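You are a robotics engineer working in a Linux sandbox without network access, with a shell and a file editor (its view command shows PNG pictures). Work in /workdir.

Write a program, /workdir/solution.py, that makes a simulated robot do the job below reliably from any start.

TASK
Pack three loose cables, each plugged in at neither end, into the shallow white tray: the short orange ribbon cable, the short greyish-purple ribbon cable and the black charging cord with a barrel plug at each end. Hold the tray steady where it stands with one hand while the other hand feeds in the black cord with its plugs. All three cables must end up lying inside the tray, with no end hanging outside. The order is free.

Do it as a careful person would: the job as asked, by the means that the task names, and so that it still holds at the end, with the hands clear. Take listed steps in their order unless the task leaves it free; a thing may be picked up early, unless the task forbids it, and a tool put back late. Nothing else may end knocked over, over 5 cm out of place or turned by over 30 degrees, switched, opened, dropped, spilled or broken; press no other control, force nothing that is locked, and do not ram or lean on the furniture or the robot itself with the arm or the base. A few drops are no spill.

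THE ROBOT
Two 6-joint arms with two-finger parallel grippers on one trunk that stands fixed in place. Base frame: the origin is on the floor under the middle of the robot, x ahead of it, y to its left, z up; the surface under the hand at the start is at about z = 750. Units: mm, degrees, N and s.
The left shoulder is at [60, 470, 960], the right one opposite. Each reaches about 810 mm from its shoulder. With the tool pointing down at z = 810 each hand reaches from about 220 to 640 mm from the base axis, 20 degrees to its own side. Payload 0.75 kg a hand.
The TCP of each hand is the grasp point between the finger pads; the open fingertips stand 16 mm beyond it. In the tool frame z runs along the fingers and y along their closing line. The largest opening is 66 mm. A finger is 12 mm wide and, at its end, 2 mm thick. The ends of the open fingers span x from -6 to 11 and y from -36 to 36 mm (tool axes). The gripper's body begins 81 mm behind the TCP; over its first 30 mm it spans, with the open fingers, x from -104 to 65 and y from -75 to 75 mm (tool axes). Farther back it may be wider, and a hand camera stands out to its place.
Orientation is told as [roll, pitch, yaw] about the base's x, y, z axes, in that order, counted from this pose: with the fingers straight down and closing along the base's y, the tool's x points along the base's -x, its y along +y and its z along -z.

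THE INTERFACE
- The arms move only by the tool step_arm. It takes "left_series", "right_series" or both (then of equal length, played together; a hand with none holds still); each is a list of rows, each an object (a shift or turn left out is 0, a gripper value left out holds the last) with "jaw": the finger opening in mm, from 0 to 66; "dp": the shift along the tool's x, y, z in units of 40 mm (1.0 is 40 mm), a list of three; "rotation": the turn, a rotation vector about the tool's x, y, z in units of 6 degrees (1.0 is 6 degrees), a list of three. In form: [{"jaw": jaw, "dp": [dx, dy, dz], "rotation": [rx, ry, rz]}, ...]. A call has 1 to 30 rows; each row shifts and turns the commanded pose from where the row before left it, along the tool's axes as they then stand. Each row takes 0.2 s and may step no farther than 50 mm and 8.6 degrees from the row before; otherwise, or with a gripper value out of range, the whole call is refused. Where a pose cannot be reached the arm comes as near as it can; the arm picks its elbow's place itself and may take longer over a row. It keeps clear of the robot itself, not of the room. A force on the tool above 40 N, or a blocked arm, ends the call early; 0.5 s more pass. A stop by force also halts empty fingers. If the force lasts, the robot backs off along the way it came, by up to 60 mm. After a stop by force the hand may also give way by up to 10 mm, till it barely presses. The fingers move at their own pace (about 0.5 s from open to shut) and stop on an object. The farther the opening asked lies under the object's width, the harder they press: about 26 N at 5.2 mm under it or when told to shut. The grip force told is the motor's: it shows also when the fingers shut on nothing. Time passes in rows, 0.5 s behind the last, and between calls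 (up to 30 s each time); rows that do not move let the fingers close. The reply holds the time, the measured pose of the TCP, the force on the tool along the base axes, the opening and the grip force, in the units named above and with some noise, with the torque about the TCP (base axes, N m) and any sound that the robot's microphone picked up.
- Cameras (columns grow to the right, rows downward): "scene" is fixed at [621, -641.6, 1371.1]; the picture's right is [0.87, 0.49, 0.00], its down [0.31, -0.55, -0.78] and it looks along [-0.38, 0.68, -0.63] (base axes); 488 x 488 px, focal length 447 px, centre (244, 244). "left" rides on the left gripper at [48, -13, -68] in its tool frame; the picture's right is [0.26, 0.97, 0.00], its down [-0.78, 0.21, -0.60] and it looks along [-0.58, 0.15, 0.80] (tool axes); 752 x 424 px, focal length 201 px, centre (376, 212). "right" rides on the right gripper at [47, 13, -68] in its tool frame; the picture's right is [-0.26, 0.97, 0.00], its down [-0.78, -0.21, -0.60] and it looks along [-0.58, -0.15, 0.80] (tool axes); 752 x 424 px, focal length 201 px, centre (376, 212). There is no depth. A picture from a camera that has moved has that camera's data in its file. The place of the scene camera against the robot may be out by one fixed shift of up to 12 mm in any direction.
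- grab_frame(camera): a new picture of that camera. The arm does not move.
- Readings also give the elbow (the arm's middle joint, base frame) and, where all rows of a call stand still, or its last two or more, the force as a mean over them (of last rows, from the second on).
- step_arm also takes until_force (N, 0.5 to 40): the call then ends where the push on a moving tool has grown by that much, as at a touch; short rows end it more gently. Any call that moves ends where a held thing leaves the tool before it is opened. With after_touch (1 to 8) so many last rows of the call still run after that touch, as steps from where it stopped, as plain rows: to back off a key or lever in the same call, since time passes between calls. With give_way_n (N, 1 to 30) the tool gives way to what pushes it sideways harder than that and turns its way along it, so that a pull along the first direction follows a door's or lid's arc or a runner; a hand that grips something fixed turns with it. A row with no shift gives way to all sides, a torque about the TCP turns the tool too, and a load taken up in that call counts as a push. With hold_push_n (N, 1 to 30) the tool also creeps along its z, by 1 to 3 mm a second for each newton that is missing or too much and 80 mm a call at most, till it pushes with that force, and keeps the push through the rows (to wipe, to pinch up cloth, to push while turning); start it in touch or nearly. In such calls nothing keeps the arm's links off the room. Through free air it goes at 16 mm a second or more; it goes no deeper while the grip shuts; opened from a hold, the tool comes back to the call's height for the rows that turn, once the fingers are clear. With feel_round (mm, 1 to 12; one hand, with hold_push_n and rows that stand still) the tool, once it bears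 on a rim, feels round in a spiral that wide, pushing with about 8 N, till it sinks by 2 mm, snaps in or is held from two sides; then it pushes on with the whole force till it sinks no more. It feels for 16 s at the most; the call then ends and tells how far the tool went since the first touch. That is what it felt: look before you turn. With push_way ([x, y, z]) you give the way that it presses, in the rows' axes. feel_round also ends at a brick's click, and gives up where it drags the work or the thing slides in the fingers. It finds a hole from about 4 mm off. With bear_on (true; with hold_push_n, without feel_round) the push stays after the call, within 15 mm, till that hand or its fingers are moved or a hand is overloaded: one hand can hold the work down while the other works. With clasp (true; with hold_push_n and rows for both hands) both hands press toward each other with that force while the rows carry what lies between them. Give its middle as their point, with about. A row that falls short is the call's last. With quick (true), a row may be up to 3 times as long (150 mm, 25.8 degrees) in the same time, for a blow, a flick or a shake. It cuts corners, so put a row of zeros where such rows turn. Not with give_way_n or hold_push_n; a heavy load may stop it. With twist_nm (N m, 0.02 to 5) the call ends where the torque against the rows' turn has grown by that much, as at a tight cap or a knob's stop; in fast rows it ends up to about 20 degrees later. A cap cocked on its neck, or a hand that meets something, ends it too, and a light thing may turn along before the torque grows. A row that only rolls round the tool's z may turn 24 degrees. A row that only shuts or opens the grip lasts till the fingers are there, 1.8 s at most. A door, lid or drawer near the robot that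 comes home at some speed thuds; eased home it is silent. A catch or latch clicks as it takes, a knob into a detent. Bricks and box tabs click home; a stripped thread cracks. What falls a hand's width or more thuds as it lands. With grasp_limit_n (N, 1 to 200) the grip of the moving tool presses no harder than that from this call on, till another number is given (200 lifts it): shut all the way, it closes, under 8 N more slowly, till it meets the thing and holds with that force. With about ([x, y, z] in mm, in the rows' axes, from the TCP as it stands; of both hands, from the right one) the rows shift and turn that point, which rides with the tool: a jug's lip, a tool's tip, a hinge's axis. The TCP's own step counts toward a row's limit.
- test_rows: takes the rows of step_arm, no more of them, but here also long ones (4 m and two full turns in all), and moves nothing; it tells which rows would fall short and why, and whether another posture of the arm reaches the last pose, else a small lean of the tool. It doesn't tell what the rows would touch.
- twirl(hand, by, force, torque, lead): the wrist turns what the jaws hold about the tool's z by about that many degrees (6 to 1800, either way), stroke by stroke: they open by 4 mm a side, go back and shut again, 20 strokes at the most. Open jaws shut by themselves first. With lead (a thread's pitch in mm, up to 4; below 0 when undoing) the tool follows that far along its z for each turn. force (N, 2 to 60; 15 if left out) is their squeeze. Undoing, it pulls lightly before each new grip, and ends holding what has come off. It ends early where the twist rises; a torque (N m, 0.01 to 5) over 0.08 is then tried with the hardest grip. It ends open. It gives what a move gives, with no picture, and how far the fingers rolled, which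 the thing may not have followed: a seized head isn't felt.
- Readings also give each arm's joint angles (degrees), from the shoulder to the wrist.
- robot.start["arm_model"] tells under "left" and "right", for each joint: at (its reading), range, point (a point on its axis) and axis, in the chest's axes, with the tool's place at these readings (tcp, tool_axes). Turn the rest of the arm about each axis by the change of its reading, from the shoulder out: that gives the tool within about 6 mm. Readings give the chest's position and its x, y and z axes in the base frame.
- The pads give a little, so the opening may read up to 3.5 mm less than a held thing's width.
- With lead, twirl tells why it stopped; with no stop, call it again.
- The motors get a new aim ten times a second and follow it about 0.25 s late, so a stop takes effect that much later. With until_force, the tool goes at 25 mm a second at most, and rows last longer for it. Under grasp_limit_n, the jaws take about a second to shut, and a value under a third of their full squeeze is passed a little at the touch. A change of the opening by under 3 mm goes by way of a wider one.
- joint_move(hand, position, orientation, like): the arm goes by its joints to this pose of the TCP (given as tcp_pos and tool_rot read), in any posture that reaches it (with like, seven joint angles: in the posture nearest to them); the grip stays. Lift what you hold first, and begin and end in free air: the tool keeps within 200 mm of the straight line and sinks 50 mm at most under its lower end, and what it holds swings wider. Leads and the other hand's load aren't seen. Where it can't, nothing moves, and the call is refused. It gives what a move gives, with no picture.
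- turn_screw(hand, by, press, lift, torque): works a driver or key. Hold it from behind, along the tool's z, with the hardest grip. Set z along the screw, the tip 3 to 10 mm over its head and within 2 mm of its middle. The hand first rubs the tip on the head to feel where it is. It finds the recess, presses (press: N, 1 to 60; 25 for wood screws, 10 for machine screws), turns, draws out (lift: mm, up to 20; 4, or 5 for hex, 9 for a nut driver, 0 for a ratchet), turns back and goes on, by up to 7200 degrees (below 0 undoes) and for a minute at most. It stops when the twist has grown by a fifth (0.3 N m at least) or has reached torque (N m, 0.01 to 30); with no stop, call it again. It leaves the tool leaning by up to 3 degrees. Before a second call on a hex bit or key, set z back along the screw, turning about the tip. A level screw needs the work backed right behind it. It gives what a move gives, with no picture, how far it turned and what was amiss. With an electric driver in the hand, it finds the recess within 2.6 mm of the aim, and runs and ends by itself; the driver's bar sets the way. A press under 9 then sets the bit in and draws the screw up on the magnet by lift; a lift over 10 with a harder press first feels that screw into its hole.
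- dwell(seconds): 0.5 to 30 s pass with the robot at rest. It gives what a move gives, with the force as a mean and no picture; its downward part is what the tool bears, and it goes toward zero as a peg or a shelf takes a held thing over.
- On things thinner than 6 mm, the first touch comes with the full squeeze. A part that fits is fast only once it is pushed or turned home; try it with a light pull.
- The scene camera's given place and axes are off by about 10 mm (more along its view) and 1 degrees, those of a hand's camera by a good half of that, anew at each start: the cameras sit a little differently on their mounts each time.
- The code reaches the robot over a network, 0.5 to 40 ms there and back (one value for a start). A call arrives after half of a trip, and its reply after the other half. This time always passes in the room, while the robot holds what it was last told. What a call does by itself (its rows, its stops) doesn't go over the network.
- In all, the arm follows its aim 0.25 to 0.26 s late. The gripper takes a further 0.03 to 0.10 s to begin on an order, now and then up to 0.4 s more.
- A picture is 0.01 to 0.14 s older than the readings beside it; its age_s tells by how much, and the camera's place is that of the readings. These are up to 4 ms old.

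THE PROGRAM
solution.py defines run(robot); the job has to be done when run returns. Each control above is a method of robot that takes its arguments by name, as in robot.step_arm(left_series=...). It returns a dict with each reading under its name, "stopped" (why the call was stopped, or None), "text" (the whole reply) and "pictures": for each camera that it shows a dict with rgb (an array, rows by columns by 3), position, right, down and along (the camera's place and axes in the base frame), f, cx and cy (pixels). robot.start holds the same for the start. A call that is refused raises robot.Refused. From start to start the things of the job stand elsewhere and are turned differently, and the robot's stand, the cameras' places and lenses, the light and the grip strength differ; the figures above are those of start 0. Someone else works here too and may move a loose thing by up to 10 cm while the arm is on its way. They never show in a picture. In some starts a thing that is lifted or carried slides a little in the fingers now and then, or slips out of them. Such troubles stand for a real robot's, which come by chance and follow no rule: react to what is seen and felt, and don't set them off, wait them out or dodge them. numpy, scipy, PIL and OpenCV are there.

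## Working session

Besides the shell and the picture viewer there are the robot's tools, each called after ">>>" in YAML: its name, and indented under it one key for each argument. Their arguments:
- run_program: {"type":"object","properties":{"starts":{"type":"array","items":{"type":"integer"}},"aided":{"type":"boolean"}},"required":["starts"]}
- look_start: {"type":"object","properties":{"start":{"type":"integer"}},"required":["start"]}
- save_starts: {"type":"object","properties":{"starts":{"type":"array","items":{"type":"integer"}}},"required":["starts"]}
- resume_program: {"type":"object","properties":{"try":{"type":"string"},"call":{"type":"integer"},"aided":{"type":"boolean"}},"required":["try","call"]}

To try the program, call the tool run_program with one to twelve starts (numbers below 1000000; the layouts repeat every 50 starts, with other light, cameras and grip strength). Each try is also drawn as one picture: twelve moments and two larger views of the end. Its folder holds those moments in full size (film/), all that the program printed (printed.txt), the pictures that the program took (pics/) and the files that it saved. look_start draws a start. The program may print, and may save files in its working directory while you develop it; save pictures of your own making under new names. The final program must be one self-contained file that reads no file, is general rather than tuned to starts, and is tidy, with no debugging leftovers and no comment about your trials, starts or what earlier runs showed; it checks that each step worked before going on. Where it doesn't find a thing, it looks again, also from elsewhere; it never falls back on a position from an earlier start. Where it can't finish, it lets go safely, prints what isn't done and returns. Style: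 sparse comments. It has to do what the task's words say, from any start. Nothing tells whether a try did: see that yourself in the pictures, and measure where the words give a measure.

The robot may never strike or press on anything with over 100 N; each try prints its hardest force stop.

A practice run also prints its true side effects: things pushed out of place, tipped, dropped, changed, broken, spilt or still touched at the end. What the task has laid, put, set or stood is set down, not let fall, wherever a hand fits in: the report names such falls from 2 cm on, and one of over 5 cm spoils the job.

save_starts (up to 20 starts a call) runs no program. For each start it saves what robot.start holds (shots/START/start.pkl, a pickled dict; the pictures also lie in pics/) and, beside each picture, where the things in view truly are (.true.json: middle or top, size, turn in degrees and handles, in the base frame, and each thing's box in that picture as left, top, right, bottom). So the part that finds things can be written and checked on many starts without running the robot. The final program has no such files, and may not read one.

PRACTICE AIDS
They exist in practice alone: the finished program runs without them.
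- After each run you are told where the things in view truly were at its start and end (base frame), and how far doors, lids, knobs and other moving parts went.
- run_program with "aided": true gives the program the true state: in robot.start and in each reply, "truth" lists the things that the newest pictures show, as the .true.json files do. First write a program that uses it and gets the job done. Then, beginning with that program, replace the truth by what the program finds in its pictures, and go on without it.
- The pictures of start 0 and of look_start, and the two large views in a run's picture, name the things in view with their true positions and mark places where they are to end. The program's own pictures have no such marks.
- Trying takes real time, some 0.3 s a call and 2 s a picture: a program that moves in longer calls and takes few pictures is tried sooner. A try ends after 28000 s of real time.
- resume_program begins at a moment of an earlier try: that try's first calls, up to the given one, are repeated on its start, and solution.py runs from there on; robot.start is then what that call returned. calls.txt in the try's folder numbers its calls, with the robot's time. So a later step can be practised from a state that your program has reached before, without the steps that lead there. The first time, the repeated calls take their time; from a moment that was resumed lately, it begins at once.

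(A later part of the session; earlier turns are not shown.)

```bash
cd /workdir; cat src/70_job.py | head -400
```

```text
FLOOR = TABLE + 2
RELEASE = FLOOR + 12
CARRY = TABLE + 44


def pinch_spots(points, sure, others):
    """Each point's heading, and the cost of doubt and of other strands that the fingers would meet there."""
    n = np.arange(len(points))
    headings = heading(points[np.minimum(n + 2, n[-1])] - points[np.maximum(n - 2, 0)])
    costs = 8 * (0.55 - ndimage.minimum_filter1d(sure, 3)).clip(0)
    above = (norm(points[:, None, :2] - points[:, :2]) < 18) * (points[:, 2] - points[:, 2:])
    costs += (above.max(1) - 12).clip(0) / 8
    for strands, price in ((points, 0.7), (others, 2.5)):
        d = strands - points[:, None]
        along, across = (np.abs((d * way(headings + a)[:, None]).sum(-1)) for a in (0, 90))
        met = np.clip((13 - along) / 4, 0, 1) * np.clip((JAW / 2 + 9 - across) / 4, 0, 1) * (d[..., 2] > -16)
        if strands is points:
            met = met * (np.abs(n[:, None] - n) > 4)
        costs += price * met.max(1, initial=0)
    return headings, costs


def plug_of(points):
    """Where to pinch the plug at the first point, and its heading."""
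    k = min(5, len(points) - 1)
    return (points[k // 2] + points[(k + 1) // 2]) / 2, heading(points[0] - points[k])


def dragged(points, path):
    """Where a limp cord lies after its nearer end has been led along a path."""
    chain = resample(min(points, points[::-1], key=lambda p: norm(p[0] - path[0])), 12)
    for head in resample(path, 12):
        chain[0] = head
        for a, b in zip(chain[:-1], chain[1:]):
            b += unit(a - b) * max(0, norm(a - b) - 12)
    return chain


class Job:
    def __init__(self, robot):
        self.rig = Rig(robot)
        self.scene = Scene(self.rig)
        self.left, self.right = self.rig.arms
        self.misses, self.last_hand, self.views = [], None, []
        self.flattened, self.stalled = 0, False

    def level_under(self, point):
        """How deep the fingertips go to pinch a cable at this point."""
        depth = self.scene.tray.outside(point)
        return at_height(point, max(FLOOR if depth < 0 else TABLE, point[2] - 8))

    def doubt(self, point, radius=9):
        """Keeps the fingers from trying again where they have failed."""
        return 3.0 * sum(norm((point - miss)[:2]) < radius for miss in self.misses)

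    def carry(self, arm, marks):
        return Carry(self.rig, arm, self.scene.tray, marks)

    def lift(self, arm, point, h, place, spin, height):
        """A carry that lifts a point of a cable with heading h to this height, turns it and lowers it to a place."""
        p = self.level_under(point)
        return self.carry(arm, [(p, h), (at_height(p, height), h), (at_height(place, height), h + spin),
                                (place, h + spin)])

    def grasp(self, carry, cable, points):
        if carry is None:
            raise Trouble('there is no way to take hold of %s' % cable.name)
        self.misses.append(carry.points[0])
        carry.hover(JAW)
        near = points[norm((points - carry.points[0])[:, :2]) < 22]
        if not self.scene.is_unchanged(self.rig.snap(carry.arm), cable, near):
            raise Trouble('something has been moved')
        carry.approach()
        carry.pinch(0.8 if cable is self.scene.cord else -1)
        self.last_hand = carry.arm

    def move(self, carry, cable, points, press=False):
        """Takes a cable along a carry and sets or presses it down; the hand ends open and clear."""
        self.grasp(carry, cable, points)
        carry.take(range(1, len(carry.points)))
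        if press:
            self.rig.sink(carry.arm, FLOOR + 2)
        self.rig.let_go(carry.arm)
        if not self.rig.is_empty(carry.arm):
            carry.take([-1])
            self.rig.let_go(carry.arm, 30)
        self.misses.pop()

    def attempt(self, step, *arguments):
        """Runs a step; where it goes wrong, sets down what is held and frees the hands."""
        try:
            return step(*arguments)
        except Trouble as trouble:
            print('Setback:', trouble)
            self.free_hands()

    def shift(self, step, cable, *arguments):
        """Attempts a step that moves a cable, then looks where that has got to."""
        self.last_hand = None
        expected = self.attempt(step, *arguments)
        if expected is None:
            self.unhold()
            if self.last_hand is not None:
                expected = np.vstack([cable.points, self.last_hand.pose()[0]])
            self.scene.see_tray()
        self.locate(cable, expected, cable.points)

    def locate(self, cable, *guesses):
        for _ in range(3):
            try:
                return self.scene.find(cable, *guesses)
            except Stuck as stuck:
                print('Setback:', stuck)
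                self.attempt(self.wipe_off)
                guesses = [ring(self.scene.tray.centre, 40)]
        raise Trouble('%s does not come off the fingers' % cable.name)

    def wipe_off(self):
        """Leaves in the tray what hangs on the left hand's fingers."""
        tray = self.scene.tray
        carry = self.carry(self.left, [(tray.world((x, 0), FLOOR + 3), tray.yaw + 90) for x in (0, 25, -25, 0)])
        if np.isinf(carry.cost):
            raise Trouble('there is no way to wipe the fingers off')
        carry.hover(None)
        carry.approach()
        self.rig.jaws(self.left, 30)
        carry.take(range(1, len(carry.points)))
        self.rig.let_go(self.left)

    def free_hands(self):
        for arm in self.rig.arms:
            if arm.pose()[0][2] < TABLE + 50 and not (arm is self.right and self.scene.holding):
                if 0.4 < arm.width < 11:
                    with suppress(Trouble):
                        self.rig.sink(arm, RELEASE)
                self.rig.let_go(arm)

    def hazard(self, line):
        """The cost of leading the fingers along a line near or beyond the edge of the bare table."""
        return 5 * (max(0, 1 - self.scene.room_at(line).min(initial=99) / 30)) ** 2

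    def lanes(self):
        """Ways on bare table past the tray to its left, as (cost, corners)."""
        tray = self.scene.tray
        outline = tray.sides(2, TABLE)
        (near, right, _), (far, left, _) = outline.min(0), outline.max(0)
        lanes = []
        for gap in (20, 28, 36, 46):
            for x in (near - gap, far + gap):
                for end in (240, 270, 300, 330, 360):
                    corners = np.array([(x, right - 30, 0), (x, left + 20, 0), (end, left + 170, 0),
                                        (end, tray.centre[1] + 505, 0)]) + (TABLE + 12) * UP
                    cost = (self.hazard(resample(corners, 10)) + (46 - gap) / 15 + abs(end - x) / 150
                            + abs(end - 310) / 100 + max(0, 215 - x) / 10)
                    lanes.append((cost, corners))
        return sorted(lanes, key=lambda lane: lane[0])

    def drag(self, points, corners):
        """The cost and the marks of leading the plug at the first point through corners."""
        p, h = plug_of(points)
        p = self.level_under(p)
        marks = [(p, h), (at_height(p, max(p[2], corners[0][2])), h)]
        for a, b in zip([marks[-1][0]] + list(corners[:-1]), corners):
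            h += wrap(heading(b - a) - h)
            marks += [(a + (b - a) * min(0.9, 45 / norm(b - a)), h), (b, h)]
        line = resample(np.array([p for p, _ in marks[1:]]), 10)
        if self.scene.tray.outside(line[3:]).min(initial=99) < 14:
            return np.inf, marks
        return len(line) / 15 + self.hazard(line[6:]) + np.ptp([h for _, h in marks]) / 200 + self.doubt(p), marks

    def is_tangled(self, ribbon):
        if self.scene.is_in(ribbon):
            return False
        return cKDTree(self.scene.cord.points[:, :2]).query(with_ends(ribbon.points, 20)[:, :2])[0].min() < 8

    def untangle(self, ribbon):
        """The left hand pins the ribbon while the right one draws the cord clear of it."""
        scene, cord = self.scene, self.scene.cord.points
        headings, costs = pinch_spots(ribbon.points, ribbon.sure, scene.others(ribbon))
        room = cKDTree(cord[:, :2]).query(ribbon.points[:, :2])[0].clip(max=30)
        options = [(costs[i] + self.doubt(p) + (30 - room[i]) / 20, [(self.level_under(p), headings[i])] * 2)
                   for i, p in list(enumerate(ribbon.points))[2:-2]]
        self.rig.park(self.right)
        self.grasp(easiest(options, lambda marks: self.carry(self.left, marks)), ribbon, ribbon.points)
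        self.misses.pop()
        self.rig.jaws(self.left, 0, wait=0, grasp_limit_n=200)
        middle = ribbon.points.mean(0)
        options = [self.drag(points, [np.array([x, middle[1] - 530, TABLE + 10])])
                   for points in (cord, cord[::-1]) for x in (270, 320, 370)]
        carry = easiest(options, lambda marks: self.carry(self.right, marks))
        self.move(carry, scene.cord, cord)
        self.rig.let_go(self.left)
        return dragged(cord, carry.points)

    def stow(self, ribbon):
        """Lays a ribbon in the tray in the shape that it has."""
        tray, points = self.scene.tray, ribbon.points
        shape, others = with_ends(points, 22), self.scene.others(ribbon)
        headings, costs = pinch_spots(points, ribbon.sure, others)
        places = tray.world([(x, y) for x in range(-48, 49, 8) for y in range(-24, 25, 8)])
        taken = cKDTree(others[:, :2])
        options = []
        for i in range(2, len(points) - 2, 2):
            hang = (norm(shape - points[i]).max() / 60) ** 2 + ((i - len(points) / 2) * STRIDE / 50) ** 2
            for spin in range(-150, 181, 30):
                laid = (shape - points[i]) @ turn(np.radians(spin) * UP).T + places[:, None]
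                margin = -tray.outside(laid).max(1)
                crowd = np.maximum(0, 1 - taken.query(laid[..., :2])[0] / 20).mean(1)
                fit = np.maximum(0, (20 - margin) / 9) ** 2 + 4 * crowd - np.abs(tray.local(laid.mean(1))[:, 0]) / 50
                options.append((costs[i] + self.doubt(points[i]) + hang + fit.min() + abs(spin) / 300,
                                i, spin, places[fit.argmin()]))

        def make(i, spin, place):
            return self.lift(self.left, points[i], headings[i], at_height(place, RELEASE), spin, CARRY + 28)
        self.rig.park(self.right)
        self.move(easiest(options, make, tries=16, enough=1.5), ribbon, points)
        return ring(tray.centre, 40)

    def is_far(self, point, reach=650):
        return norm((point - self.left.shoulder)[..., :2]) > reach

    def hand_over(self, ribbon):
        """The right hand lays a ribbon within the left hand's reach."""
        points, others = ribbon.points, self.scene.others(ribbon)
        headings, costs = pinch_spots(points, ribbon.sure, others)
        options = []
        for spot in (np.array([x, y, RELEASE]) for x in (260, 300, 340, 380) for y in (-70, -30, 10)):
            room = min(self.scene.tray.outside(spot), norm((others - spot)[:, :2]).min())
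            price = max(0, 80 - room) / 12 + abs(spot[0] - 330) / 80 + abs(spot[1]) / 80 + 2 * self.is_far(spot, 570)
            options += [(price + costs[i] + self.doubt(points[i]) + abs(i - len(points) / 2) / 8, i, spot)
                        for i in range(2, len(points) - 2, 2)]
        self.rig.park(self.left)
        carry = easiest(options, lambda i, spot: self.lift(self.right, points[i], headings[i], spot, 0, CARRY))
        self.move(carry, ribbon, points)
        return ring(carry.points[-1], 40)

    def fetch(self):
        """Drags the cord round the tray to the left hand's side; the right hand brings it within reach first.

        The cord would take the tray along at the corner, so it goes on from there only while the tray is held.
        """
        cord, lanes = self.scene.cord, self.lanes()
        ends = (cord.points, cord.points[::-1])
        options = []
        for points in ends:
            for price, corners in [] if self.is_far(points[0]) else lanes[:12]:
                ahead = corners[:, 1] - points[0][1] > [-40, 40, 40, 40]
                route = corners[ahead & [True, True, self.scene.holding, self.scene.holding]]
                if len(route):
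                    cost, marks = self.drag(points, route)
                    options.append((cost + price, marks))
        if not self.scene.holding:
            self.rig.park(self.right)
        carry = easiest(options, lambda marks: self.carry(self.left, marks), enough=9)
        if carry is None:
            self.unhold()
            entry = lanes[0][1][0]
            routes = [[np.array([x, min(entry[1] - 20, 0), TABLE + 10])] for x in (300, 350, 400)]
            routes += [[corners[0], corners[0] * [1, 0, 1] + [0, 30, 0]] for _, corners in lanes[:3] if entry[1] < 0]
            options = [(cost + abs(route[-1][0] - entry[0]) / 200, marks) for points in ends for route in routes
                       if not self.is_far(route[-1]) for cost, marks in [self.drag(points, route)]]
            self.rig.park(self.left)
            carry = easiest(options, lambda marks: self.carry(self.right, marks))
        self.move(carry, cord, cord.points)
        return dragged(cord.points, carry.points)

    def hold(self, cable):
        """The right hand pinches a wall of the tray, or bears on its rim where that is out of reach."""
        rig, arm = self.rig, self.right
        rig.park(self.left)
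        holds = best_holds(rig, self.scene.tray, cable, lambda point: self.doubt(point, 35))
        if not holds:
            raise Trouble('the right hand does not reach the tray')
        p, R, pinches = holds[0]
        rig.travel(arm, rig.joints(arm, p + 50 * unit(UP - R[:, 2]), R), jaw=22 if pinches else 0, wait=1)
        if not self.scene.is_unchanged(rig.snap(arm)):
            raise Trouble('the tray has been moved')
        self.misses.append(p)
        rig.slide(arm, p + 18 * UP)
        rig.settle(arm)
        rig.slide(arm, p + (0 if pinches else 3) * UP, speed=5, free=False)
        if pinches:
            rig.sink(arm, p[2] + 1)
            rig.jaws(arm, 0, wait=4, grasp_limit_n=8)
            self.scene.holding = arm.width > 1
            rig.jaws(arm, 0, wait=0, grasp_limit_n=200)
        else:
            self.scene.holding = rig.descend(arm, p[2] - 8, 7) and arm.pose()[0][2] < p[2] + 6
        if not self.scene.holding:
            raise Trouble('the right hand has missed the rim')
        self.misses.pop()

    def unhold(self):
        if self.scene.holding:
            with suppress(Trouble):
                self.rig.park(self.left)
            self.rig.let_go(self.right, JAW * (self.right.width > 0.8))
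            self.scene.holding = False

    def wind_in(self, tail, loose):
        """A carry that rolls the tail, which begins with its free end, into a loop in the tray."""
        tray = self.scene.tray
        p, h = plug_of(tail)
        p = self.level_under(p)
        line = heading(tray.centre - tail[-1 if not loose else 0])
        headings = np.unwrap(heading(tail[:-3] - tail[3:])[::-1], period=360)
        curl = wrap(headings[0] - line) + headings[-1] - headings[0]
        slack = 170 if loose else run_length(tail)[-1] - norm(tail[-1] - tray.centre) + 30
        wanted, radius = np.clip(np.degrees(slack / 28), 60, 400), np.clip(slack / 8, 12, 26)
        options = []
        for sense in (1, -1):
            for total in np.clip(wanted - sense * curl, 0, 325) * np.array([1, 0.88, 0.75, 0.6, 0.4]):
                for beyond in (70, 35, 0) if loose else (0,):
                    cost = abs(wanted - sense * curl - total) / 40 + loose * (70 - beyond) / 50
                    options.append((cost, sense, total, beyond))

        def make(sense, total, beyond):
            start = p + radius * way(h + sense * 90)
            marks = [(p, h), (at_height(p, CARRY), h)]
            if loose:
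                start = tray.centre + beyond * way(line)
            for t in np.linspace(0, 1, 13):
                a = h + sense * total * t
                hub = start + (tray.centre - start) * min(1, t / 0.85)
                marks.append((at_height(hub + radius * way(a - sense * 90), CARRY - 12 * t ** 3), a))
            marks.append((at_height(marks[-1][0], RELEASE), marks[-1][1]))
            return self.carry(self.left, marks)
        return easiest(options, make, enough=8)

    def tuck_in(self, stray):
        """A carry that lifts a bight over the rim, by its apex or as near to that as the fingers fit."""
        tray, points = self.scene.tray, stray.points
        depth, local = tray.outside(points), tray.local(points)
        apex = stray.first + (tray.outside(stray.run) - 500 * self.is_far(stray.run, 620)).argmax()
        most = max(0, depth[apex])
        headings, costs = pinch_spots(points, stray.sure, np.zeros((0, 3)))
        costs += np.abs(depth[apex] - depth) / 9 + 4 * (self.scene.room_at(points) < 6) * (depth > 0)
        inset, room = np.maximum(tray.HALF - 32 - most / 2, 0), tray.HALF - 22
        inward = np.clip(local[apex], -inset, inset) - local[apex]
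        options = []
        for i in range(max(stray.first - 12, 1), min(stray.last + 13, len(points) - 1), 1 + len(stray.run) // 50):
            place = tray.world(np.clip(local[i] + inward, -room, room))
            for spin in (0,) if most < 30 else (-170, 170, -120, 120):
                cost = costs[i] + self.doubt(points[i]) + abs(i - apex) / 12 + (most >= 30) * (170 - abs(spin)) / 50
                options.append((cost, i, spin, place))

        def make(i, spin, place):
            height = max(CARRY, points[i][2] - 8)
            return self.lift(self.left, points[i], headings[i], at_height(place, RELEASE), spin, height)
        return easiest(options, make, tries=24, enough=2.5)

    def lay_over(self, stray):
        """A carry that takes the top of a standing loop sideways and down, to the side where it finds room."""
        tray, points = self.scene.tray, stray.points
        headings, costs = pinch_spots(points, stray.sure, np.zeros((0, 3)))
        heights, room = points[:, 2] - RELEASE, tray.HALF - 20
        apex = stray.first + stray.run[:, 2].argmax()
        costs += (heights[apex] - heights) / 4 + np.abs(np.gradient(heights))
        low = np.r_[0, np.flatnonzero(heights < 0), len(points) - 1]
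        foot = (points[low[low <= apex].max()] + points[low[low >= apex].min()]) / 2
        options = []
        for i, side in product(range(max(stray.first - 4, 1), min(stray.last + 5, len(points) - 1)), (90, -90)):
            across = way(headings[i] + side)
            lean = (points[i] - foot) @ across
            shift = 0.8 * np.hypot(lean, heights[i] + 8) - lean
            wish = tray.local(points[i] + shift * across)
            place = np.clip(wish, -room, room)
            marks = [(self.level_under(points[i]), headings[i]), (tray.world(place, RELEASE), headings[i])]
            options.append((costs[i] + self.doubt(points[i]) + norm(wish - place) / 8 + shift / 25, marks))
        return easiest(options, lambda marks: self.carry(self.left, marks), tries=24, enough=2.5)

    def feed(self, stray):
        points, tray, carry = stray.points, self.scene.tray, None
        tails = [points[:stray.last + 1]] if stray.first == 0 else []
        tails += [points[stray.first:][::-1]] if stray.last == len(points) - 1 else []
        tails = sorted((t for t in tails if len(t) > 5), key=lambda t: tray.outside(t[0]))
        standing = tray.outside(stray.run).max() < -3
        if standing:
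            self.flattened += 1
            carry = self.lay_over(stray)
        elif len(tails) == 2 and len(points) * STRIDE > 330:
            carry = self.wind_in(tails[0][:60], True)
        elif tails and tray.outside(tails[-1][0]) > 10:
            plug = plug_of(tails[-1])[0]
            carry = None if self.is_far(plug) or self.doubt(plug) > 4 else self.wind_in(tails[-1], False)
        self.move(carry or self.tuck_in(stray), stray.cable, points, standing)
        return True

    def next_stray(self, known=None):
        """Looks at the tray, and at these points of a cable outside it, for what is still to be brought in or down."""
        scene = self.scene
        near = [] if known is None else known[norm(known - scene.tray.centre) < 330]
        also = about(near, 15) if len(near) else ring(scene.tray.centre, 55, 45)
        self.views = views = scene.see_tray(also, least=7)
        region = np.vstack([ring(scene.tray.centre, 130), also])
        for looks in range(3):
            stray = scene.stray(views, region)
            if stray is None:
```

```bash
cd /workdir; cat src/70_job.py | tail -n +401; cat src/90_run.py src/60_carry.py src/65_hold.py; ls runs/028_start55 runs/028_start50; cat dev/mk.sh
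```

```text
                return scene.standing_loop(views, Tray.RIM + 8 + 4 * max(0, self.flattened - 3))
            ends = stray.points[[0, -1]] if looks == 0 else unsure_ends(stray.points, views, region)
            ends = ends[scene.tray.outside(ends) > 20]
            if len(ends) == 0 or looks == 2:
                return stray
            views += scene.look(ring(ends[0], 70))
            region = np.vstack([region, ring(ends[0], 120)])

    def pack_ribbon(self, ribbon):
        scene, handed = self.scene, False
        for _ in range(10):
            if scene.is_in(ribbon):
                return
            tangled = self.is_tangled(ribbon)
            handed = self.is_far(ribbon.points.mean(0), 650 if tangled or handed else 590)
            if handed:
                self.shift(self.hand_over, ribbon, ribbon)
                if tangled:
                    self.locate(scene.cord, scene.cord.points)
            elif tangled:
                self.shift(self.untangle, scene.cord, ribbon)
                self.locate(ribbon, ribbon.points)
            else:
                self.shift(self.stow, ribbon, ribbon)
        if not scene.is_in(ribbon):
            raise Trouble('%s is not in the tray' % ribbon.name)

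    def is_trailing(self, points):
        """Whether a cable trails out of the tray to the right, where the holding arm is in the way."""
        tray = self.scene.tray
        length = (tray.outside(points) > 0).sum() * STRIDE
        return length > (50 if self.stalled else 130) and points[[0, -1], 1].min() < tray.sides(12, TABLE)[:, 1].min()

    def fetch_cord(self):
        """Brings the cord to the left hand's side; gives what is to be fed in."""
        scene, cord = self.scene, self.scene.cord
        for _ in range(9):
            depth = scene.tray.outside(cord.points)
            if (depth < -10).sum() > 3 and not self.is_trailing(cord.points):
                return self.next_stray(cord.points)
            if cord.points[:, 1].min() > scene.tray.centre[1]:
                return Stray(cord, cord.points, cord.sure, 0, len(depth) - 1)
            if cord.points[[0, -1], 1].max() > scene.tray.sides(-20, TABLE)[:, 1].max():
                self.hold_tray(cord.points)
            self.shift(self.fetch, cord)
        raise Trouble('the black cord could not be brought to the tray')

    def hold_tray(self, cable):
        """Holds the tray at a place clear of these points of a cable."""
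        for attempt in range(6):
            if self.scene.holding:
                return
            if attempt:
                self.scene.see_tray()
            self.attempt(self.hold, cable)
        if not self.scene.holding:
            raise Trouble('the tray could not be held')

    def feed_cord(self, stray):
        """Brings in one stray after the other, till none is left or the hold has to be changed."""
        failures = 0
        for _ in range(12):
            failures = 0 if self.attempt(self.feed, stray) else failures + 1
            stray = self.next_stray(stray.run if failures or len(stray.run) > 70 else None)
            held, self.stalled = self.right.pose()[0], failures > 1
            if self.stalled:
                self.misses.append(held)
                return
            if stray is None or self.is_trailing(stray.points) or norm((stray.run - held)[:, :2]).min() < 30:
                return

    def missing(self):
        """The cables that the last look does not show in the tray."""
        scene = self.scene
        region = ring(scene.tray.centre, 60)
        shown = [scene.trace(c, self.views, region, level=0.25 if c is scene.cord else 0.16)[1] for c in scene.cables]
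        return [c for c, seen in zip(scene.cables, shown) if not (seen and scene.is_in(c))]

    def make_round(self, stray):
        """Feeds in a known stray, or else takes up each cable in turn."""
        if stray is None:
            for ribbon in (self.scene.purple, self.scene.orange):
                self.attempt(self.pack_ribbon, ribbon)
            stray = self.fetch_cord()
        if stray is not None:
            self.hold_tray(stray.run)
            self.feed_cord(stray)

    def review(self):
        """Looks with both hands off the tray; gives the next stray to feed in and the cables that are left."""
        self.unhold()
        stray = self.next_stray()
        if stray is not None and not self.is_trailing(stray.points):
            return stray, [stray.cable]
        undone = [cable for cable in self.missing() if stray is None or cable is not stray.cable]
        for cable in undone:
            self.attempt(self.locate, cable, cable.points)
        if stray is not None:
            stray.cable.points, stray.cable.sure = stray.points, stray.sure
            undone.append(stray.cable)
        return None, undone

    def work(self):
        """Does the job; gives the names of the cables that don't lie in the tray at the end."""
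        views = survey(self.rig)
        try:
            self.scene.take_stock(views)
        except Trouble as trouble:
            print('Setback:', trouble)
            self.scene.take_stock(views)
        stray, undone = None, self.scene.cables
        for _ in range(9):
            self.attempt(self.make_round, stray)
            stray, undone = self.attempt(self.review) or (None, undone)
            if not undone:
                break
        return [cable.name for cable in undone]


def run(robot):
    job = Job(robot)
    try:
        undone = job.work()
        print('Not wholly lying in the tray: ' + ', '.join(undone) if undone else 'All three cables lie in the tray.')
    except (Trouble, robot.Refused) as trouble:
        print('The cables are not all packed:', trouble)
    finally:
        for step in (job.free_hands, job.unhold, lambda: job.rig.park(job.right), lambda: job.rig.park(job.left)):
            with suppress(Trouble, robot.Refused):
                step()


def glide(marks):
    """Points and headings in small steps through marks of (point, heading)."""
    marks = np.array([np.r_[p, h] for p, h in marks])
    steps = [marks[:1]]
    for a, b in zip(marks[:-1], marks[1:]):
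        n = int(max(norm(b[:3] - a[:3]) / 22, abs(b[3] - a[3]) / 18)) + 1
        steps.append(a + np.linspace(0, 1, n + 1)[1:, None] * (b - a))
    steps = np.vstack(steps)
    return steps[:, :3], steps[:, 3]


class Carry:
    """A way to pinch a cable at the first mark and take it along the others."""

    def __init__(self, rig, arm, tray, marks):
        self.rig, self.arm = rig, arm
        self.points, headings = glide(marks)
        plans = [rig.plan(arm, self.points, headings + flip, JAW, tray) + (headings + flip,) for flip in (0, 180)]
        self.cost, self.leans, self.yaws = min(plans, key=lambda plan: plan[0])

    def pose(self, i):
        """The fingertips' pose, raised by as much as a leaning finger's corner dips."""
        R = leaning(self.leans[i], self.yaws[i])
        return self.points[i] + UP * max(3 * R[2, 0], -8 * R[2, 0]), R

    def hover(self, jaw):
        p, R = self.pose(0)
        self.rig.travel(self.arm, self.rig.joints(self.arm, hovering(p, R), R), jaw=jaw, wait=1)

    def approach(self):
        rig, arm = self.rig, self.arm
        p, R = self.pose(0)
        rig.slide(arm, p - 14 * R[:, 2])
        rig.settle(arm)
        rig.slide(arm, p - 2.5 * R[:, 2], speed=5, free=False)
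        rig.sink(arm, p[2])

    def pinch(self, least):
        self.rig.jaws(self.arm, 0, wait=1, grasp_limit_n=15)
        if not least <= self.arm.width < 12:
            raise Trouble('the fingers have missed their grip')

    def take(self, steps):
        self.arm.bias = np.zeros(6)
        path = [self.rig.joints(self.arm, *self.pose(i)) for i in steps]
        self.rig.play({self.arm: path}, 14.0, free=False)


def easiest(options, make, tries=10, enough=4.0):
    """The best carry among options of (cost, ...), trying the cheapest first."""
    best, total = None, np.inf
    options = sorted(options, key=lambda option: option[0])
    for i, option in enumerate(options[:6 * tries]):
        if option[0] >= total or (best is not None and (i >= tries or best.cost < enough)):
            break
        carry = make(*option[1:])
        if option[0] + carry.cost < total:
            best, total = carry, option[0] + carry.cost
    return best


def hold_poses(tray):
    """Poses that hold the rim, as (cost, point, axes, pinches): a pinch along a wall, or fingers laid across it."""
    poses = []
    for normal in np.vstack([np.eye(2), -np.eye(2)]):
        along = np.array([-normal[1], normal[0]])
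        half, out = abs(along @ tray.HALF), tray.yaw + heading(normal)
        for t in np.linspace(-half + 28, half - 28, int(half / 14)):
            place = tray.world(normal * (tray.HALF - tray.WALL / 2) + t * along, tray.RIM)
            for tilt in range(-55, 56, 5):
                for yaw in (out + 90, out - 90):
                    R = leaning(tilt * way(out + 90)[:2], yaw)
                    poses.append((0.0, place - UP * (9 - max(3 * R[2, 0], -8 * R[2, 0])), R, True))
        for t in (-half + 14, -half + 30, 0, half - 30, half - 14):
            place = tray.world(normal * tray.HALF + t * along, tray.RIM)
            for swing in range(-45, 46, 15):
                for tilt in (42, 48, 54):
                    R = leaning(tilt * way(out + swing)[:2], out + swing + 180)
                    R = R if R[2, 0] < 0 else R * [-1, -1, 1]
                    if t * swing >= 0:
                        poses.append((2.0 + (swing / 60) ** 2, place - R @ [11.5, 0, -12], R, False))
        corner = tray.world((normal + along) * (tray.HALF - 0.3 * tray.ROUND), tray.RIM)
        for swing in range(-15, 106, 15):
            for tilt in (48, 54, 58):
                R = leaning(tilt * way(out + swing)[:2], out + swing + 180)
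                R = R if R[2, 0] < 0 else R * [-1, -1, 1]
                poses.append((2.5 + ((swing - 45) / 60) ** 2, corner - R @ [10, 0, -7], R, False))
    return poses


def best_holds(rig, tray, cable, doubt):
    """Hold poses for the right hand, in the order of the room that they leave the left hand and a loose cable."""
    poses = hold_poses(tray)
    base, p, R, pinches = map(np.array, zip(*poses))
    q, cost = rig.awkwardness(rig.right, p, R, 10, (np.full((1, 3), 9e3), np.zeros(1)))
    wrists = p[:, None] - R[:, None, :, 2] * np.array([0, 50, 100])[:, None]
    near = cKDTree(cable[:, :2]).query(wrists[..., :2])[0].min(1)
    cost = base + 0.7 * cost + 6 * np.maximum(0, 1 - near / 80) + [doubt(point) for point in p]
    ring = tray.world([(0, 0), (0, 0), (35, 18), (35, -18), (-35, 18), (-35, -18)], TABLE + 8)
    leans, yaws = LEANS[::5], np.arange(0, 360, 60)
    turns = leaning(np.tile(leans, (len(yaws), 1)), np.repeat(yaws, len(leans)))
    points, turns = np.repeat(ring, len(turns), 0), np.tile(turns, (len(ring), 1, 1))
    holds = []
    for i in np.argsort(cost):
        if np.isinf(cost[i]) or (holds and cost[i] > min(h[0] for h in holds)):
            break
        room = rig.awkwardness(rig.left, points, turns, 12, rig.obstacle(rig.left, q[i]))[1]
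        room = (room.reshape(-1, len(leans)) + (norm(leans) / 35) ** 2).min(1).clip(max=6).mean()
        holds.append((cost[i] + room, p[i], R[i], pinches[i]))
    return [h[1:] for h in sorted(holds, key=lambda h: h[0])]
runs/028_start50:
calls.txt
film.png
log.txt
m00.png
m01.png
m02.png
m03.png
m04.png
m05.png
m06.png
m07.png
m08.png
m09.png
m10.png
moves.txt
printed.txt
solution.py
stage_107_fetch.pkl
stage_136_fetch.pkl
stage_164_hold.pkl
stage_171_fetch.pkl
stage_198_feed.pkl
stage_236_feed.pkl
stage_25_stow.pkl
stage_263_feed.pkl
stage_291_feed.pkl
stage_59_stow.pkl
stage_81_stow.pkl
v00.pkl
v01.pkl
v02.pkl
v03.pkl
v04.pkl
v05.pkl
v06.pkl
v07.pkl
v08.pkl
v09.pkl
v10.pkl

runs/028_start55:
calls.txt
film.png
log.txt
m00.png
m01.png
m02.png
m03.png
m04.png
m05.png
m06.png
m07.png
m08.png
m09.png
m10.png
m11.png
m12.png
moves.txt
printed.txt
solution.py
stage_107_stow.pkl
stage_131_fetch.pkl
stage_159_fetch.pkl
stage_185_hold.pkl
stage_194_fetch.pkl
stage_220_feed.pkl
stage_268_hold.pkl
stage_276_feed.pkl
stage_304_feed.pkl
stage_333_feed.pkl
stage_36_stow.pkl
stage_59_untangle.pkl
v00.pkl
v01.pkl
v02.pkl
v03.pkl
v04.pkl
v05.pkl
v06.pkl
v07.pkl
v08.pkl
v09.pkl
v10.pkl
v11.pkl
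v12.pkl
#!/bin/bash
cd /workdir; cat src/*.py dev/dump.py "$@" > solution.py; python -c "import solution"
```

```bash
cd /workdir; cat src/40_rig.py; sed -n 215,240p runs/028_start55/calls.txt
```

```text
def leaning(lean, yaw):
    """Tool axes for a yaw, with the hand's body leaning toward lean (degrees along x and y)."""
    lean, yaw = np.asarray(lean, float), np.asarray(yaw, float)
    tilt = np.radians(np.stack([-lean[..., 1], lean[..., 0], 0 * lean[..., 0]], -1))
    spin = np.radians(yaw)[..., None] * UP
    return (turn(tilt.reshape(-1, 3)).reshape(tilt.shape + (3,))
            @ turn(spin.reshape(-1, 3)).reshape(spin.shape + (3,)) @ DOWN)


def hovering(p, R):
    """The point back along the fingers from which they come down to p."""
    return p - R[..., 2] * np.maximum(35, (TABLE + 55 - p[2]) / -R[..., 2, 2:])


def withdrawn(p, R):
    """The point to which the fingers are drawn up from p."""
    back = unit(UP - R[..., 2])
    return p + back * np.maximum(40, (TABLE + 72 - p[2]) / back[..., 2:])


LEANS = np.array([(x, y) for x in range(-49, 50, 7) for y in range(-49, 50, 7) if np.hypot(x, y) < 52], float)


class Rig:
    """Both arms: planning clear postures, moving and looking."""

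    def __init__(self, robot):
        self.robot = robot
        self.arms = [Arm(robot.start, hand) for hand in HANDS]
        self.left, self.right = self.arms
        self.ground = Ground()
        self.random = np.random.default_rng(0)

    def other(self, arm):
        return self.right if arm is self.left else self.left

    def snap(self, arm):
        picture = self.robot.grab_frame(camera=arm.hand)['pictures'][arm.hand]
        return View(picture, arm, self.other(arm))

    def send(self, rows, **options):
        """Plays rows {arm: [...]} in as few calls as may be."""
        count = max(len(r) for r in rows.values())
        rows = {arm: r + [STILL] * (count - len(r)) for arm, r in rows.items()}
        for i in range(0, count, 30):
            reply = self.robot.step_arm(**{arm.hand + '_series': r[i:i + 30] for arm, r in rows.items()}, **options)
            for arm in self.arms:
                arm.read(reply)
            if reply['stopped']:
                for arm in rows:
                    arm.resync()
                raise Trouble(reply['stopped'])

    def rows_along(self, arm, path, speed):
        """Eased rows through joint postures, leading each joint by its friction."""
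        path = np.vstack([arm.aim + arm.offset, path])
        cost = [0.0]
        for a, b in zip(path[:-1], path[1:]):
            poses = [arm.forward(a + t * (b - a))[:2] for t in np.linspace(0, 1, 4)]
            cost.append(1e-6 + sum(max(norm(p - o) / speed, np.degrees(norm(turn_of(O.T @ R))) / min(6.0, speed / 2.5))
                                   for (o, O), (p, R) in zip(poses[:-1], poses[1:])))
        cost = np.cumsum(cost)
        n = int(np.ceil(cost[-1])) + 2
        weights = np.minimum(np.arange(1, n + 1), np.arange(n, 0, -1)).clip(max=3)
        while cost[-1] * weights.max() / weights.sum() > 1.02:
            n += 1
            weights = np.minimum(np.arange(1, n + 1), np.arange(n, 0, -1)).clip(max=3)
        times = cost[-1] * np.cumsum(weights) / weights.sum()
        rows, arm.run = [], np.zeros(6)
        for q in np.stack([np.interp(times, cost, c) for c in path.T], -1) - arm.offset:
            step = q - arm.aim
            arm.run = np.where(step * arm.run >= 0, arm.run + step, step)
            low, high = arm.lags(q)
            push = np.where(np.abs(arm.run) > 0.01, np.where(step > 0, high, low),
                            np.clip(arm.push + 4 * step, low, high))
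            rows += arm.rows_to(q, push)
        return rows

    def play(self, paths, speed=28.0, jaw=None, wait=0, free=True):
        rows = {arm: self.rows_along(arm, path, speed) + [STILL] * wait for arm, path in paths.items()}
        if jaw is not None:
            for r in rows.values():
                r[0]['jaw'] = float(jaw)
        self.send(rows)
        for arm in paths if free else ():
            arm.learn_lag()

    def settle(self, arm, within=2.2):
        """Nudges the joints that keep the fingertips from where they were sent."""
        for _ in range(3):
            if norm(arm.pose()[0] - arm.goal()[0]) < within:
                break
            error = arm.aim - arm.q
            off = norm(arm.forward(arm.q)[2][:3].T) * np.abs(error) > 1.2
            low, high = arm.lags(arm.aim)
            arm.bias = np.clip(arm.bias + 0.8 * error * off, -0.05, 0.05)
            push = np.where(off, 0.6 * np.where(error > 0, high, low) + 0.4 * arm.push, arm.push)
            self.send({arm: arm.rows_to(arm.aim, push) + [STILL]})
        if norm(arm.pose()[0] - arm.goal()[0]) > 9:
            raise Trouble('the %s hand does not get to its place' % arm.hand)

    def jaws(self, arm, width, wait=2, **options):
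        self.send({arm: [{'jaw': float(width)}] + [STILL] * wait}, **options)

    def joints(self, arm, p, R):
        q = arm.solve(p, R)
        q = None if np.isnan(q).any() else arm.inverse(p, R, q)
        if q is None:
            raise Trouble('a pose is out of reach')
        return q

    def line(self, arm, p, R=None):
        """Postures along the straight line from the present aim."""
        p0, R0 = arm.goal()
        spin = np.zeros(3) if R is None else turn_of(R0.T @ R)
        q, path = arm.aim + arm.offset, []
        for t in np.linspace(0, 1, int(norm(p - p0) / 12) + 2)[1:]:
            q = arm.inverse(p0 + t * (p - p0), R0 @ turn(t * spin), q)
            if q is None:
                raise Trouble('a line leaves the reach')
            path.append(q.clip(*(arm.limits + [0.04, -0.04]).T))
        return path

    def slide(self, arm, p, R=None, speed=12.0, **options):
        self.play({arm: self.line(arm, p, R)}, speed, **options)

    def obstacle(self, arm, q=None):
        """The balls of the other arm."""
        other = self.other(arm)
        q = other.q + other.offset if q is None else q
        hand, forearm = balls_at(*other.forward(q)[:2], other.width), forearm_balls(other, q)
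        return np.vstack([hand[0], forearm[0]]), np.r_[hand[1], forearm[1]]

    def awkwardness(self, arm, p, R, jaw, obstacle=None):
        """Cost of poses by joint limits and nearness to the plate, the table, its clutter and the other arm."""
        q = arm.solve(p, R)
        centres, radii = balls_at(p, R, jaw)
        body = radii > 14
        gap = np.minimum(slab_gap(centres, radii) - 6, (centres[..., body, 2] - radii[body]).min(-1) - TABLE + 6)
        others, sizes = self.obstacle(arm) if obstacle is None else obstacle
        near = cKDTree(centres.reshape(-1, 3)[::3]).query(others, distance_upper_bound=170)[0] < 170
        if near.any():
            gap = np.minimum(gap, gap_between((centres, radii), (others[near], sizes[near])) - 8)
        clutter = ((self.ground.intrusion(centres, radii) / 4) ** 2).clip(max=25)
        return q, arm.strain(q) + clutter + np.where(gap < 0, np.inf, 2 * np.maximum(0, 1 - gap / 22) ** 2)

    def plan(self, arm, points, yaws, jaw, tray, ends=(1.0, 0.5)):
        """The easiest postures through fingertip points and yaws, leaning as needed: cost and leans."""
        points, yaws = np.asarray(points, float), np.asarray(yaws, float)
        obstacle = self.obstacle(arm)
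        change = norm(LEANS[:, None] - LEANS)
        change = np.where(change < 15, (change / 20) ** 2, np.inf)
        total, back, before = None, [], None
        for i, (p, yaw) in enumerate(zip(points, yaws)):
            R = leaning(LEANS, np.full(len(LEANS), yaw))
            q, cost = self.awkwardness(arm, p, R, jaw, obstacle)
            gap = tray.finger_gap(p, R, jaw if i in (0, len(points) - 1) else 5)
            cost = cost + np.where(gap < 0.5, np.inf, 2 * np.maximum(0, 1 - gap / 6) ** 2)
            weight = ends[0] if i == 0 else ends[1] if i == len(points) - 1 else 0.15
            across = np.abs(LEANS @ way(yaw + 90)[:2])
            cost = cost + weight * ((norm(LEANS) / 35) ** 2 + (across / (18 if i else 11)) ** 2)
            if i == len(points) - 1:
                cost = cost + 0.3 * self.awkwardness(arm, withdrawn(p, R), R, jaw, obstacle)[1].clip(max=15)
            if i == 0:
                total = cost + 0.3 * self.awkwardness(arm, hovering(p, R), R, jaw, obstacle)[1]
            else:
                jump = np.nan_to_num(np.abs(q[:, None] - before).max(-1), nan=9.0) > 1.2
                steps = total[None] + np.where(jump, np.inf, change)
                back.append(steps.argmin(1))
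                total = steps.min(1) + cost
            before = q
            if np.isinf(total.min()):
                return np.inf, None
        picks = [total.argmin()]
        for b in back[::-1]:
            picks.append(b[picks[-1]])
        return total.min(), LEANS[picks[::-1]]

    def is_clear(self, arm, path, floor):
        obstacle, start = self.obstacle(arm), arm.aim + arm.offset
        dip = max(self.ground.intrusion(*balls_at(*arm.forward(q)[:2], arm.width)) for q in (start, path[-1])) + 4
        for a, b in zip([start] + path[:-1], path):
            for t in np.linspace(0, 1, int(np.abs(b - a).max() / 0.06) + 2)[1:]:
                q = a + t * (b - a)
                p, R = arm.forward(q)[:2]
                hand = balls_at(p, R, arm.width)
                if (p[2] < floor or slab_gap(*hand) < 3 or self.ground.intrusion(*hand) > dip
                        or min(gap_between(part, obstacle) for part in (hand, forearm_balls(arm, q))) < 4):
                    return False
        return True

    def way_to(self, arm, q):
        """Postures through free air to q, by a detour if the direct way isn't clear; None if there is none."""
        start = arm.aim + arm.offset
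        (p0, R0), (p1, R1) = arm.goal(), arm.forward(q)[:2]
        floor = min(p0[2], p1[2], TABLE + 60) - 4
        aside = np.array([0, arm.side, 0])
        middle = np.array([330, 0, 0])
        for shift in (None, 50 * UP, 40 * UP + 70 * aside, 90 * UP + 140 * aside, 130 * UP + 220 * aside):
            path = [q]
            if shift is not None:
                vias = [arm.inverse(p + shift + (middle - p) * [norm(shift) / 400, 0, 0], R, s)
                        for p, R, s in ((p0, R0, start), (p1, R1, q))]
                path = [v for v in vias if v is not None and np.isfinite(arm.strain(v))] + path
            if self.is_clear(arm, path, floor):
                return path
        return None

    def travel(self, arm, q, jaw=None, speed=32.0, wait=0):
        path = self.way_to(arm, q)
        if path is None:
            raise Trouble('no clear way for the %s hand' % arm.hand)
        arm.bias = np.zeros(6)
        self.play({arm: path}, speed, jaw, wait)

    def park(self, arm):
        q = self.joints(arm, np.array([340, arm.side * 330 + 50, 930.0]), rpy(0, 0, -arm.side * 20))
        if np.abs(q - arm.aim - arm.offset).max() > 0.02:
            self.travel(arm, q)

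    def descend(self, arm, z, push):
        """Lowers the fingertips to z, or till they stall with about this force beyond the friction; tells which."""
        for _ in range(16):
            before = arm.pose()[0][2]
            if before < z + 0.9:
                break
            if arm.force[2] > 16 + push:
                return True
            self.slide(arm, arm.goal()[0] - UP * min(before - z + 0.7, 2.5), speed=4, free=False)
            now = arm.pose()[0][2]
            if arm.force[2] > (5.5 if before - now < 0.5 else 10) + push or arm.goal()[0][2] < now - 9 - push:
                return True
        return False

    def sink(self, arm, z):
        """Lowers the fingertips to z or to a touch, where the push is taken off so that they can open and shut."""
        if self.descend(arm, z, 1):
            self.send({arm: arm.rows_to(arm.q, 0.8 * arm.push)})

    def let_go(self, arm, opening=JAW):
        """Opens the hand and draws it up clear."""
        for attempt in range(3):
            try:
                if arm.width < opening - 2:
                    self.jaws(arm, opening, wait=1)
                p, R = arm.goal()
                p[2] = max(p[2], arm.pose()[0][2])
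                self.slide(arm, p + 16 * unit(5 * UP - R[:, 2]), speed=7)
                self.slide(arm, withdrawn(p, R), speed=16)
                return
            except Trouble:
                if attempt == 2:
                    raise

    def is_empty(self, arm):
        """Rises clear of tall loops and shuts the fingers to feel whether one has come along."""
        p, R = arm.goal()
        with suppress(Trouble):
            path = self.line(arm, p + 22 * unit(UP - R[:, 2]))
            if self.is_clear(arm, path, TABLE):
                self.play({arm: path}, 16.0)
        self.jaws(arm, 0, wait=1, grasp_limit_n=15)
        return arm.width < 1.4
215 492.8 s step_arm
216 492.8 s grab_frame
217 496.0 s step_arm
218 496.0 s grab_frame
219 498.6 s step_arm
220 498.6 s grab_frame
221 515.5 s step_arm
222 515.5 s grab_frame
223 517.5 s step_arm
224 518.4 s step_arm
225 519.9 s step_arm
226 521.0 s step_arm
227 521.8 s step_arm
228 523.6 s step_arm
229 530.3 s step_arm
230 537.1 s step_arm
231 540.2 s step_arm
232 541.3 s step_arm
233 542.9 s step_arm
234 544.4 s step_arm
235 545.9 s step_arm
236 548.5 s step_arm
237 550.6 s step_arm
238 551.9 s step_arm
239 555.5 s step_arm
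240 557.6 s step_arm
```

```bash
cd /workdir; cat src/58_scene.py; cat dev/sheet.py; for s in 50 51 52 54 55 56; do ls runs/028_start$s/m*.png | tail -1; done
```

```text
class Cable:
    """A cable's look, its full and its least visible length, and its sharpest bend in a stride."""

    def __init__(self, name, kind, length, least, bend):
        self.name, self.kind, self.length, self.least, self.bend = name, kind, length, least, bend
        self.points, self.sure = None, None


def with_ends(points, reach):
    """The points, carried on straight and level beyond both ends."""
    t = np.arange(STRIDE, reach + 1, STRIDE)[:, None]
    k = min(3, len(points) - 1)
    first, last = (p[0] + t * way(heading(p[0] - p[k])) for p in (points, points[::-1]))
    return np.vstack([first[::-1], points, last])


def about(points, margin):
    """A few points that cover these and a margin round them."""
    picks = points[np.linspace(0, len(points) - 1, 7).astype(int)]
    return np.vstack([at_height(p, TABLE + 8) + margin * way(np.arange(4) * 90.0 + 25 * i)
                      for i, p in enumerate(picks)])


def unsure_ends(points, views, region):
    """The places just beyond a trace's ends that lie off the region or don't show well in two views."""
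    ends = with_ends(points, 20)[[0, -1]]
    shares = np.array([np.nan_to_num(v.sample(v.free.astype(np.float32), ends + 5 * UP)) * sharpness(v, ends)
                       for v in views] + [(0, 0)])
    off = ((ends < region.min(0) - 55) | (ends > region.max(0) + 55))[:, :2].any(1)
    return ends[off | (np.sort(shares, 0)[-2] < 0.07)]


def is_at_fingertips(cable, views):
    counts = []
    for view in views:
        column, row = view.project(view.tool[0]).astype(int)
        counts.append((view.masked(cable.kind(view))[row - 45:row + 25, column - 50:column + 50] > 0.5).sum())
    return np.median(counts) > 120


def is_beyond_doubt(cable, views, points):
    """Which points show the cable in every view of them, those being three or more and well apart."""
    values = np.array([v.sample(v.masked(cv2.dilate(cable.kind(v), disc(2))), points) for v in views])
    seen = np.isfinite(values) & np.array([sharpness(v, points) > 0.3 for v in views])
    rays = unit(np.array([v.eye - points for v in views]))
    spread = (norm(rays[:, None] - rays) * (seen[:, None] & seen)).max((0, 1))
    return (seen.sum(0) >= 3) & (spread > 0.5) & (np.where(seen, values, 1).min(0) > 0.3)


def runs_of(marks):
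    labels, count = ndimage.label(ndimage.binary_closing(np.pad(marks, 2), [1, 1, 1])[2:-2])
    return [np.flatnonzero(labels == k + 1) for k in range(count)]


class Scene:
    """What is known of the tray and the cables, and the looking that renews it."""

    def __init__(self, rig):
        self.rig = rig
        self.cord = Cable('the black cord', darkness, 430, 390, 32)
        self.orange = Cable('the orange ribbon', orangeness, 140, 90, 40)
        self.purple = Cable('the purple ribbon', purpleness, 140, 70, 40)
        self.cables = [self.cord, self.orange, self.purple]
        self.room_at = rig.ground.room_at
        self.tray, self.holding = None, False

    def take_stock(self, views):
        self.tray = find_tray(views)
        for y in (150, 350, -100):
            self.tray = self.tray or find_tray(self.look(ring((350, y), 150)))
        if self.tray is None:
            raise Trouble('the tray is not in sight')
        ground = self.rig.ground
        ground.note(plain(grounds(views, ground.grid, self.tray)[0], ground.grid))
        rough = [self.trace(cable, views, np.array([(230, -480, 0), (580, 520, 0)]), 2.0) for cable in self.cables]
        for cable, (points, whole) in zip(self.cables, rough):
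            if not whole or points[:, 2].max() > TABLE + 22:
                self.find(cable, points)

    def look(self, points, least=3):
        rig = self.rig
        arm = rig.left if self.holding or points[:, 1].mean() > -10 else rig.right
        if not self.holding:
            rig.park(rig.other(arm))
        return watch(rig, arm, points, least)

    def see_tray(self, also=np.zeros((0, 3)), least=4):
        views = []
        for radius in (100, 200, 260):
            views += self.look(np.vstack([ring(self.tray.centre, radius), also]), least)
            tray = fit_rim(views, self.tray) or find_tray(views)
            if tray:
                self.tray = tray
                return views
        raise Trouble('the tray is not in sight')

    def field(self, cable, views, region, step=1.5, upright=False):
        return Field(views, cable.kind, region.min(0) - 60, region.max(0) + 60, self.tray, step, upright)

    def trace(self, cable, views, region, step=1.5, share=1.0, level=0.25):
        """The likeliest piece of a cable, and whether it was noted: as lying in the tray, or as seen from end to end.

        On the bare table, a share of its least length will do. The orange ribbon may stand up in a loop.
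        """
        pieces = []
        for upright in (False, True) if cable is self.orange else (False,):
            field = self.field(cable, views, region, step, upright)
            found = [p for score, p in traces(field, cable, level)
                     if score > 12 * level and self.room_at(p).max() > -70]
            if not found:
                continue
            points = bridged(field, found, 1.1 * cable.length, level)
            length, least = len(points) * STRIDE, cable.least * (share if np.median(self.room_at(points)) > 0 else 1)
            whole = length >= least and (share < 0.6 or not len(unsure_ends(points, views, region)))
            packed = self.tray.outside(points).max() < -2 and length > 0.35 * cable.least
            pieces.append((whole or packed, points, field.at(points)))
            if packed or length >= cable.least:
                break
        noted, points, sure = max(pieces, key=lambda piece: (piece[0], len(piece[1])), default=(False, None, None))
        if noted:
            cable.points, cable.sure = points, sure
        return points, noted

    def find(self, cable, *guesses):
        """Looks for a cable near each of these sets of points, then farther off, then all over the table."""
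        places = [about(near, margin) for margin in (25, 120) for near in guesses if near is not None]
        places += [ring((340, y), 150) for y in (150, -130, 400, -400, 680)[:5 if cable is self.cord else 4]]
        for region in places:
            views = self.see_tray() if self.tray.outside(region).max() < 25 else self.look(region, 5)
            for share in (1.0, 0.8, 0.55):
                points, whole = self.trace(cable, views, region, share=share)
                if whole:
                    return
                if cable is not self.cord and is_at_fingertips(cable, views):
                    raise Stuck('%s hangs on the fingers' % cable.name)
                if points is None or len(points) * STRIDE < 0.3 * cable.least or share < 0.6:
                    break
                radius = np.clip(0.5 * (cable.length - len(points) * STRIDE), 55, 130)
                ends = unsure_ends(points, views, region)
                rings = [ring(end, radius) for end in (ends if len(ends) else points[[0, -1]])]
                for place in rings if np.ptp(rings, axis=0).max() > 130 else [np.vstack(rings)]:
                    views += self.look(place)
                region = np.vstack([region] + rings)
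        raise Trouble('%s is not in sight' % cable.name)

    def is_in(self, cable):
        return self.tray.outside(cable.points).max() < -2

    def others(self, cable):
        return np.vstack([with_ends(c.points, 8 if c is self.cord else 20) for c in self.cables if c is not cable])

    def is_unchanged(self, view, cable=None, points=None):
        """Whether one picture agrees with where the tray, and these points of a cable, were last seen."""
        top = view.rgb.max(2)
        coloured = view.masked((top - view.rgb.min(2) > 0.36 * top) & (top > 55))
        for side in self.tray.sides(-9, Tray.RIM).reshape(4, -1, 3):
            found = view.sample(coloured, side)
            found = found[np.isfinite(found) & (sharpness(view, side) > 0.02)]
            if len(found) > 12 and found.mean() > 0.7:
                return False
        if cable is None:
            return True
        view.outline(self.tray)
        found = view.sample(view.masked(cv2.dilate(cable.kind(view), disc(7))), points)
        found = found[np.isfinite(found)]
        return len(found) < 4 or found.mean() > 0.3

    def run_outside(self, cable, views, region, upright):
        """The longest run of a cable that is outside the tray or on its rim, as (score, stray)."""
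        field, strays = self.field(cable, views, region, upright=upright), []
        for _, points in traces(field, cable, count=5, where=(field.depth > -3) & field.bare):
            depth, sure = self.tray.outside(points), field.at(points)
            loose = len(points) * STRIDE > 0.3 * cable.length and np.median(self.room_at(points)) > 5
            in_shadow = (depth < 6) & (points[:, 2] < TABLE + 12)
            if depth.min() <= 2 or loose:
                strays += [((sure[run] - 0.33).clip(0).sum(), Stray(cable, points, sure, run[0], run[-1]))
                           for run in runs_of(depth > -3) if not in_shadow[run].all()]
        return max(strays, key=lambda s: s[0], default=(0, None))

    def stray(self, views, region):
        """A run of a cable that is still to be brought in; a bight of the cord may stand on edge."""
        for cable in self.cables:
            score, stray = self.run_outside(cable, views, region, False)
            if score > 0.9 and cable is self.cord:
                better, bight = self.run_outside(cable, views, region, True)
                if better > 1.2 * score + 1 and is_beyond_doubt(cable, views, bight.run).mean() > 0.8:
                    return bight
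            if score > 0.9:
                return stray
        return None

    def standing_loop(self, views, ceiling):
        """The longest run of a cable that stands above the ceiling."""
        for cable in self.cables:
            field, loops = self.field(cable, views, ring(self.tray.centre, 50), upright=True), []
            for _, points in traces(field, cable, count=5, where=(field.levels > ceiling)[:, None, None]):
                sure = field.at(points)
                beyond_doubt = is_beyond_doubt(cable, views, points)
                loops += [(beyond_doubt[run].sum() - 0.3 * len(run), Stray(cable, points, sure, run[0], run[-1]))
                          for run in runs_of(points[:, 2] > ceiling)]
            score, loop = max(loops, key=lambda s: s[0], default=(0, None))
            if score > 5:
                return loop
        return None


class Stray(namedtuple('Stray', 'cable points sure first last')):
    @property
    def run(self):
        return self.points[self.first:self.last + 1]
import sys, glob, cv2, numpy as np
# sheet.py pattern out cols scale [x0 y0 x1 y1]
fs=sorted(sum([glob.glob(p) for p in sys.argv[1].split(',')],[])); cols=int(sys.argv[3]); sc=float(sys.argv[4])
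ims=[]
for f in fs:
    im=cv2.imread(f)
    if len(sys.argv)>5:
        x0,y0,x1,y1=map(int,sys.argv[5:9]); im=im[y0:y1,x0:x1]
    im=cv2.resize(im,None,fx=sc,fy=sc,interpolation=cv2.INTER_CUBIC if sc>1 else cv2.INTER_AREA)
    cv2.putText(im,f.split('/')[-1][:-4],(3,14),0,0.5,(0,255,255),1); ims.append(im)
H=max(i.shape[0] for i in ims);W=max(i.shape[1] for i in ims)
ims=[np.pad(i,((0,H-i.shape[0]),(0,W-i.shape[1]),(0,0))) for i in ims]
while len(ims)%cols: ims.append(ims[0]*0)
cv2.imwrite(sys.argv[2],np.vstack([np.hstack(ims[i:i+cols]) for i in range(0,len(ims),cols)]))
runs/028_start50/m10.png
runs/028_start51/m13.png
runs/028_start52/m17.png
runs/028_start54/m16.png
runs/028_start55/m12.png
runs/028_start56/m10.png
```

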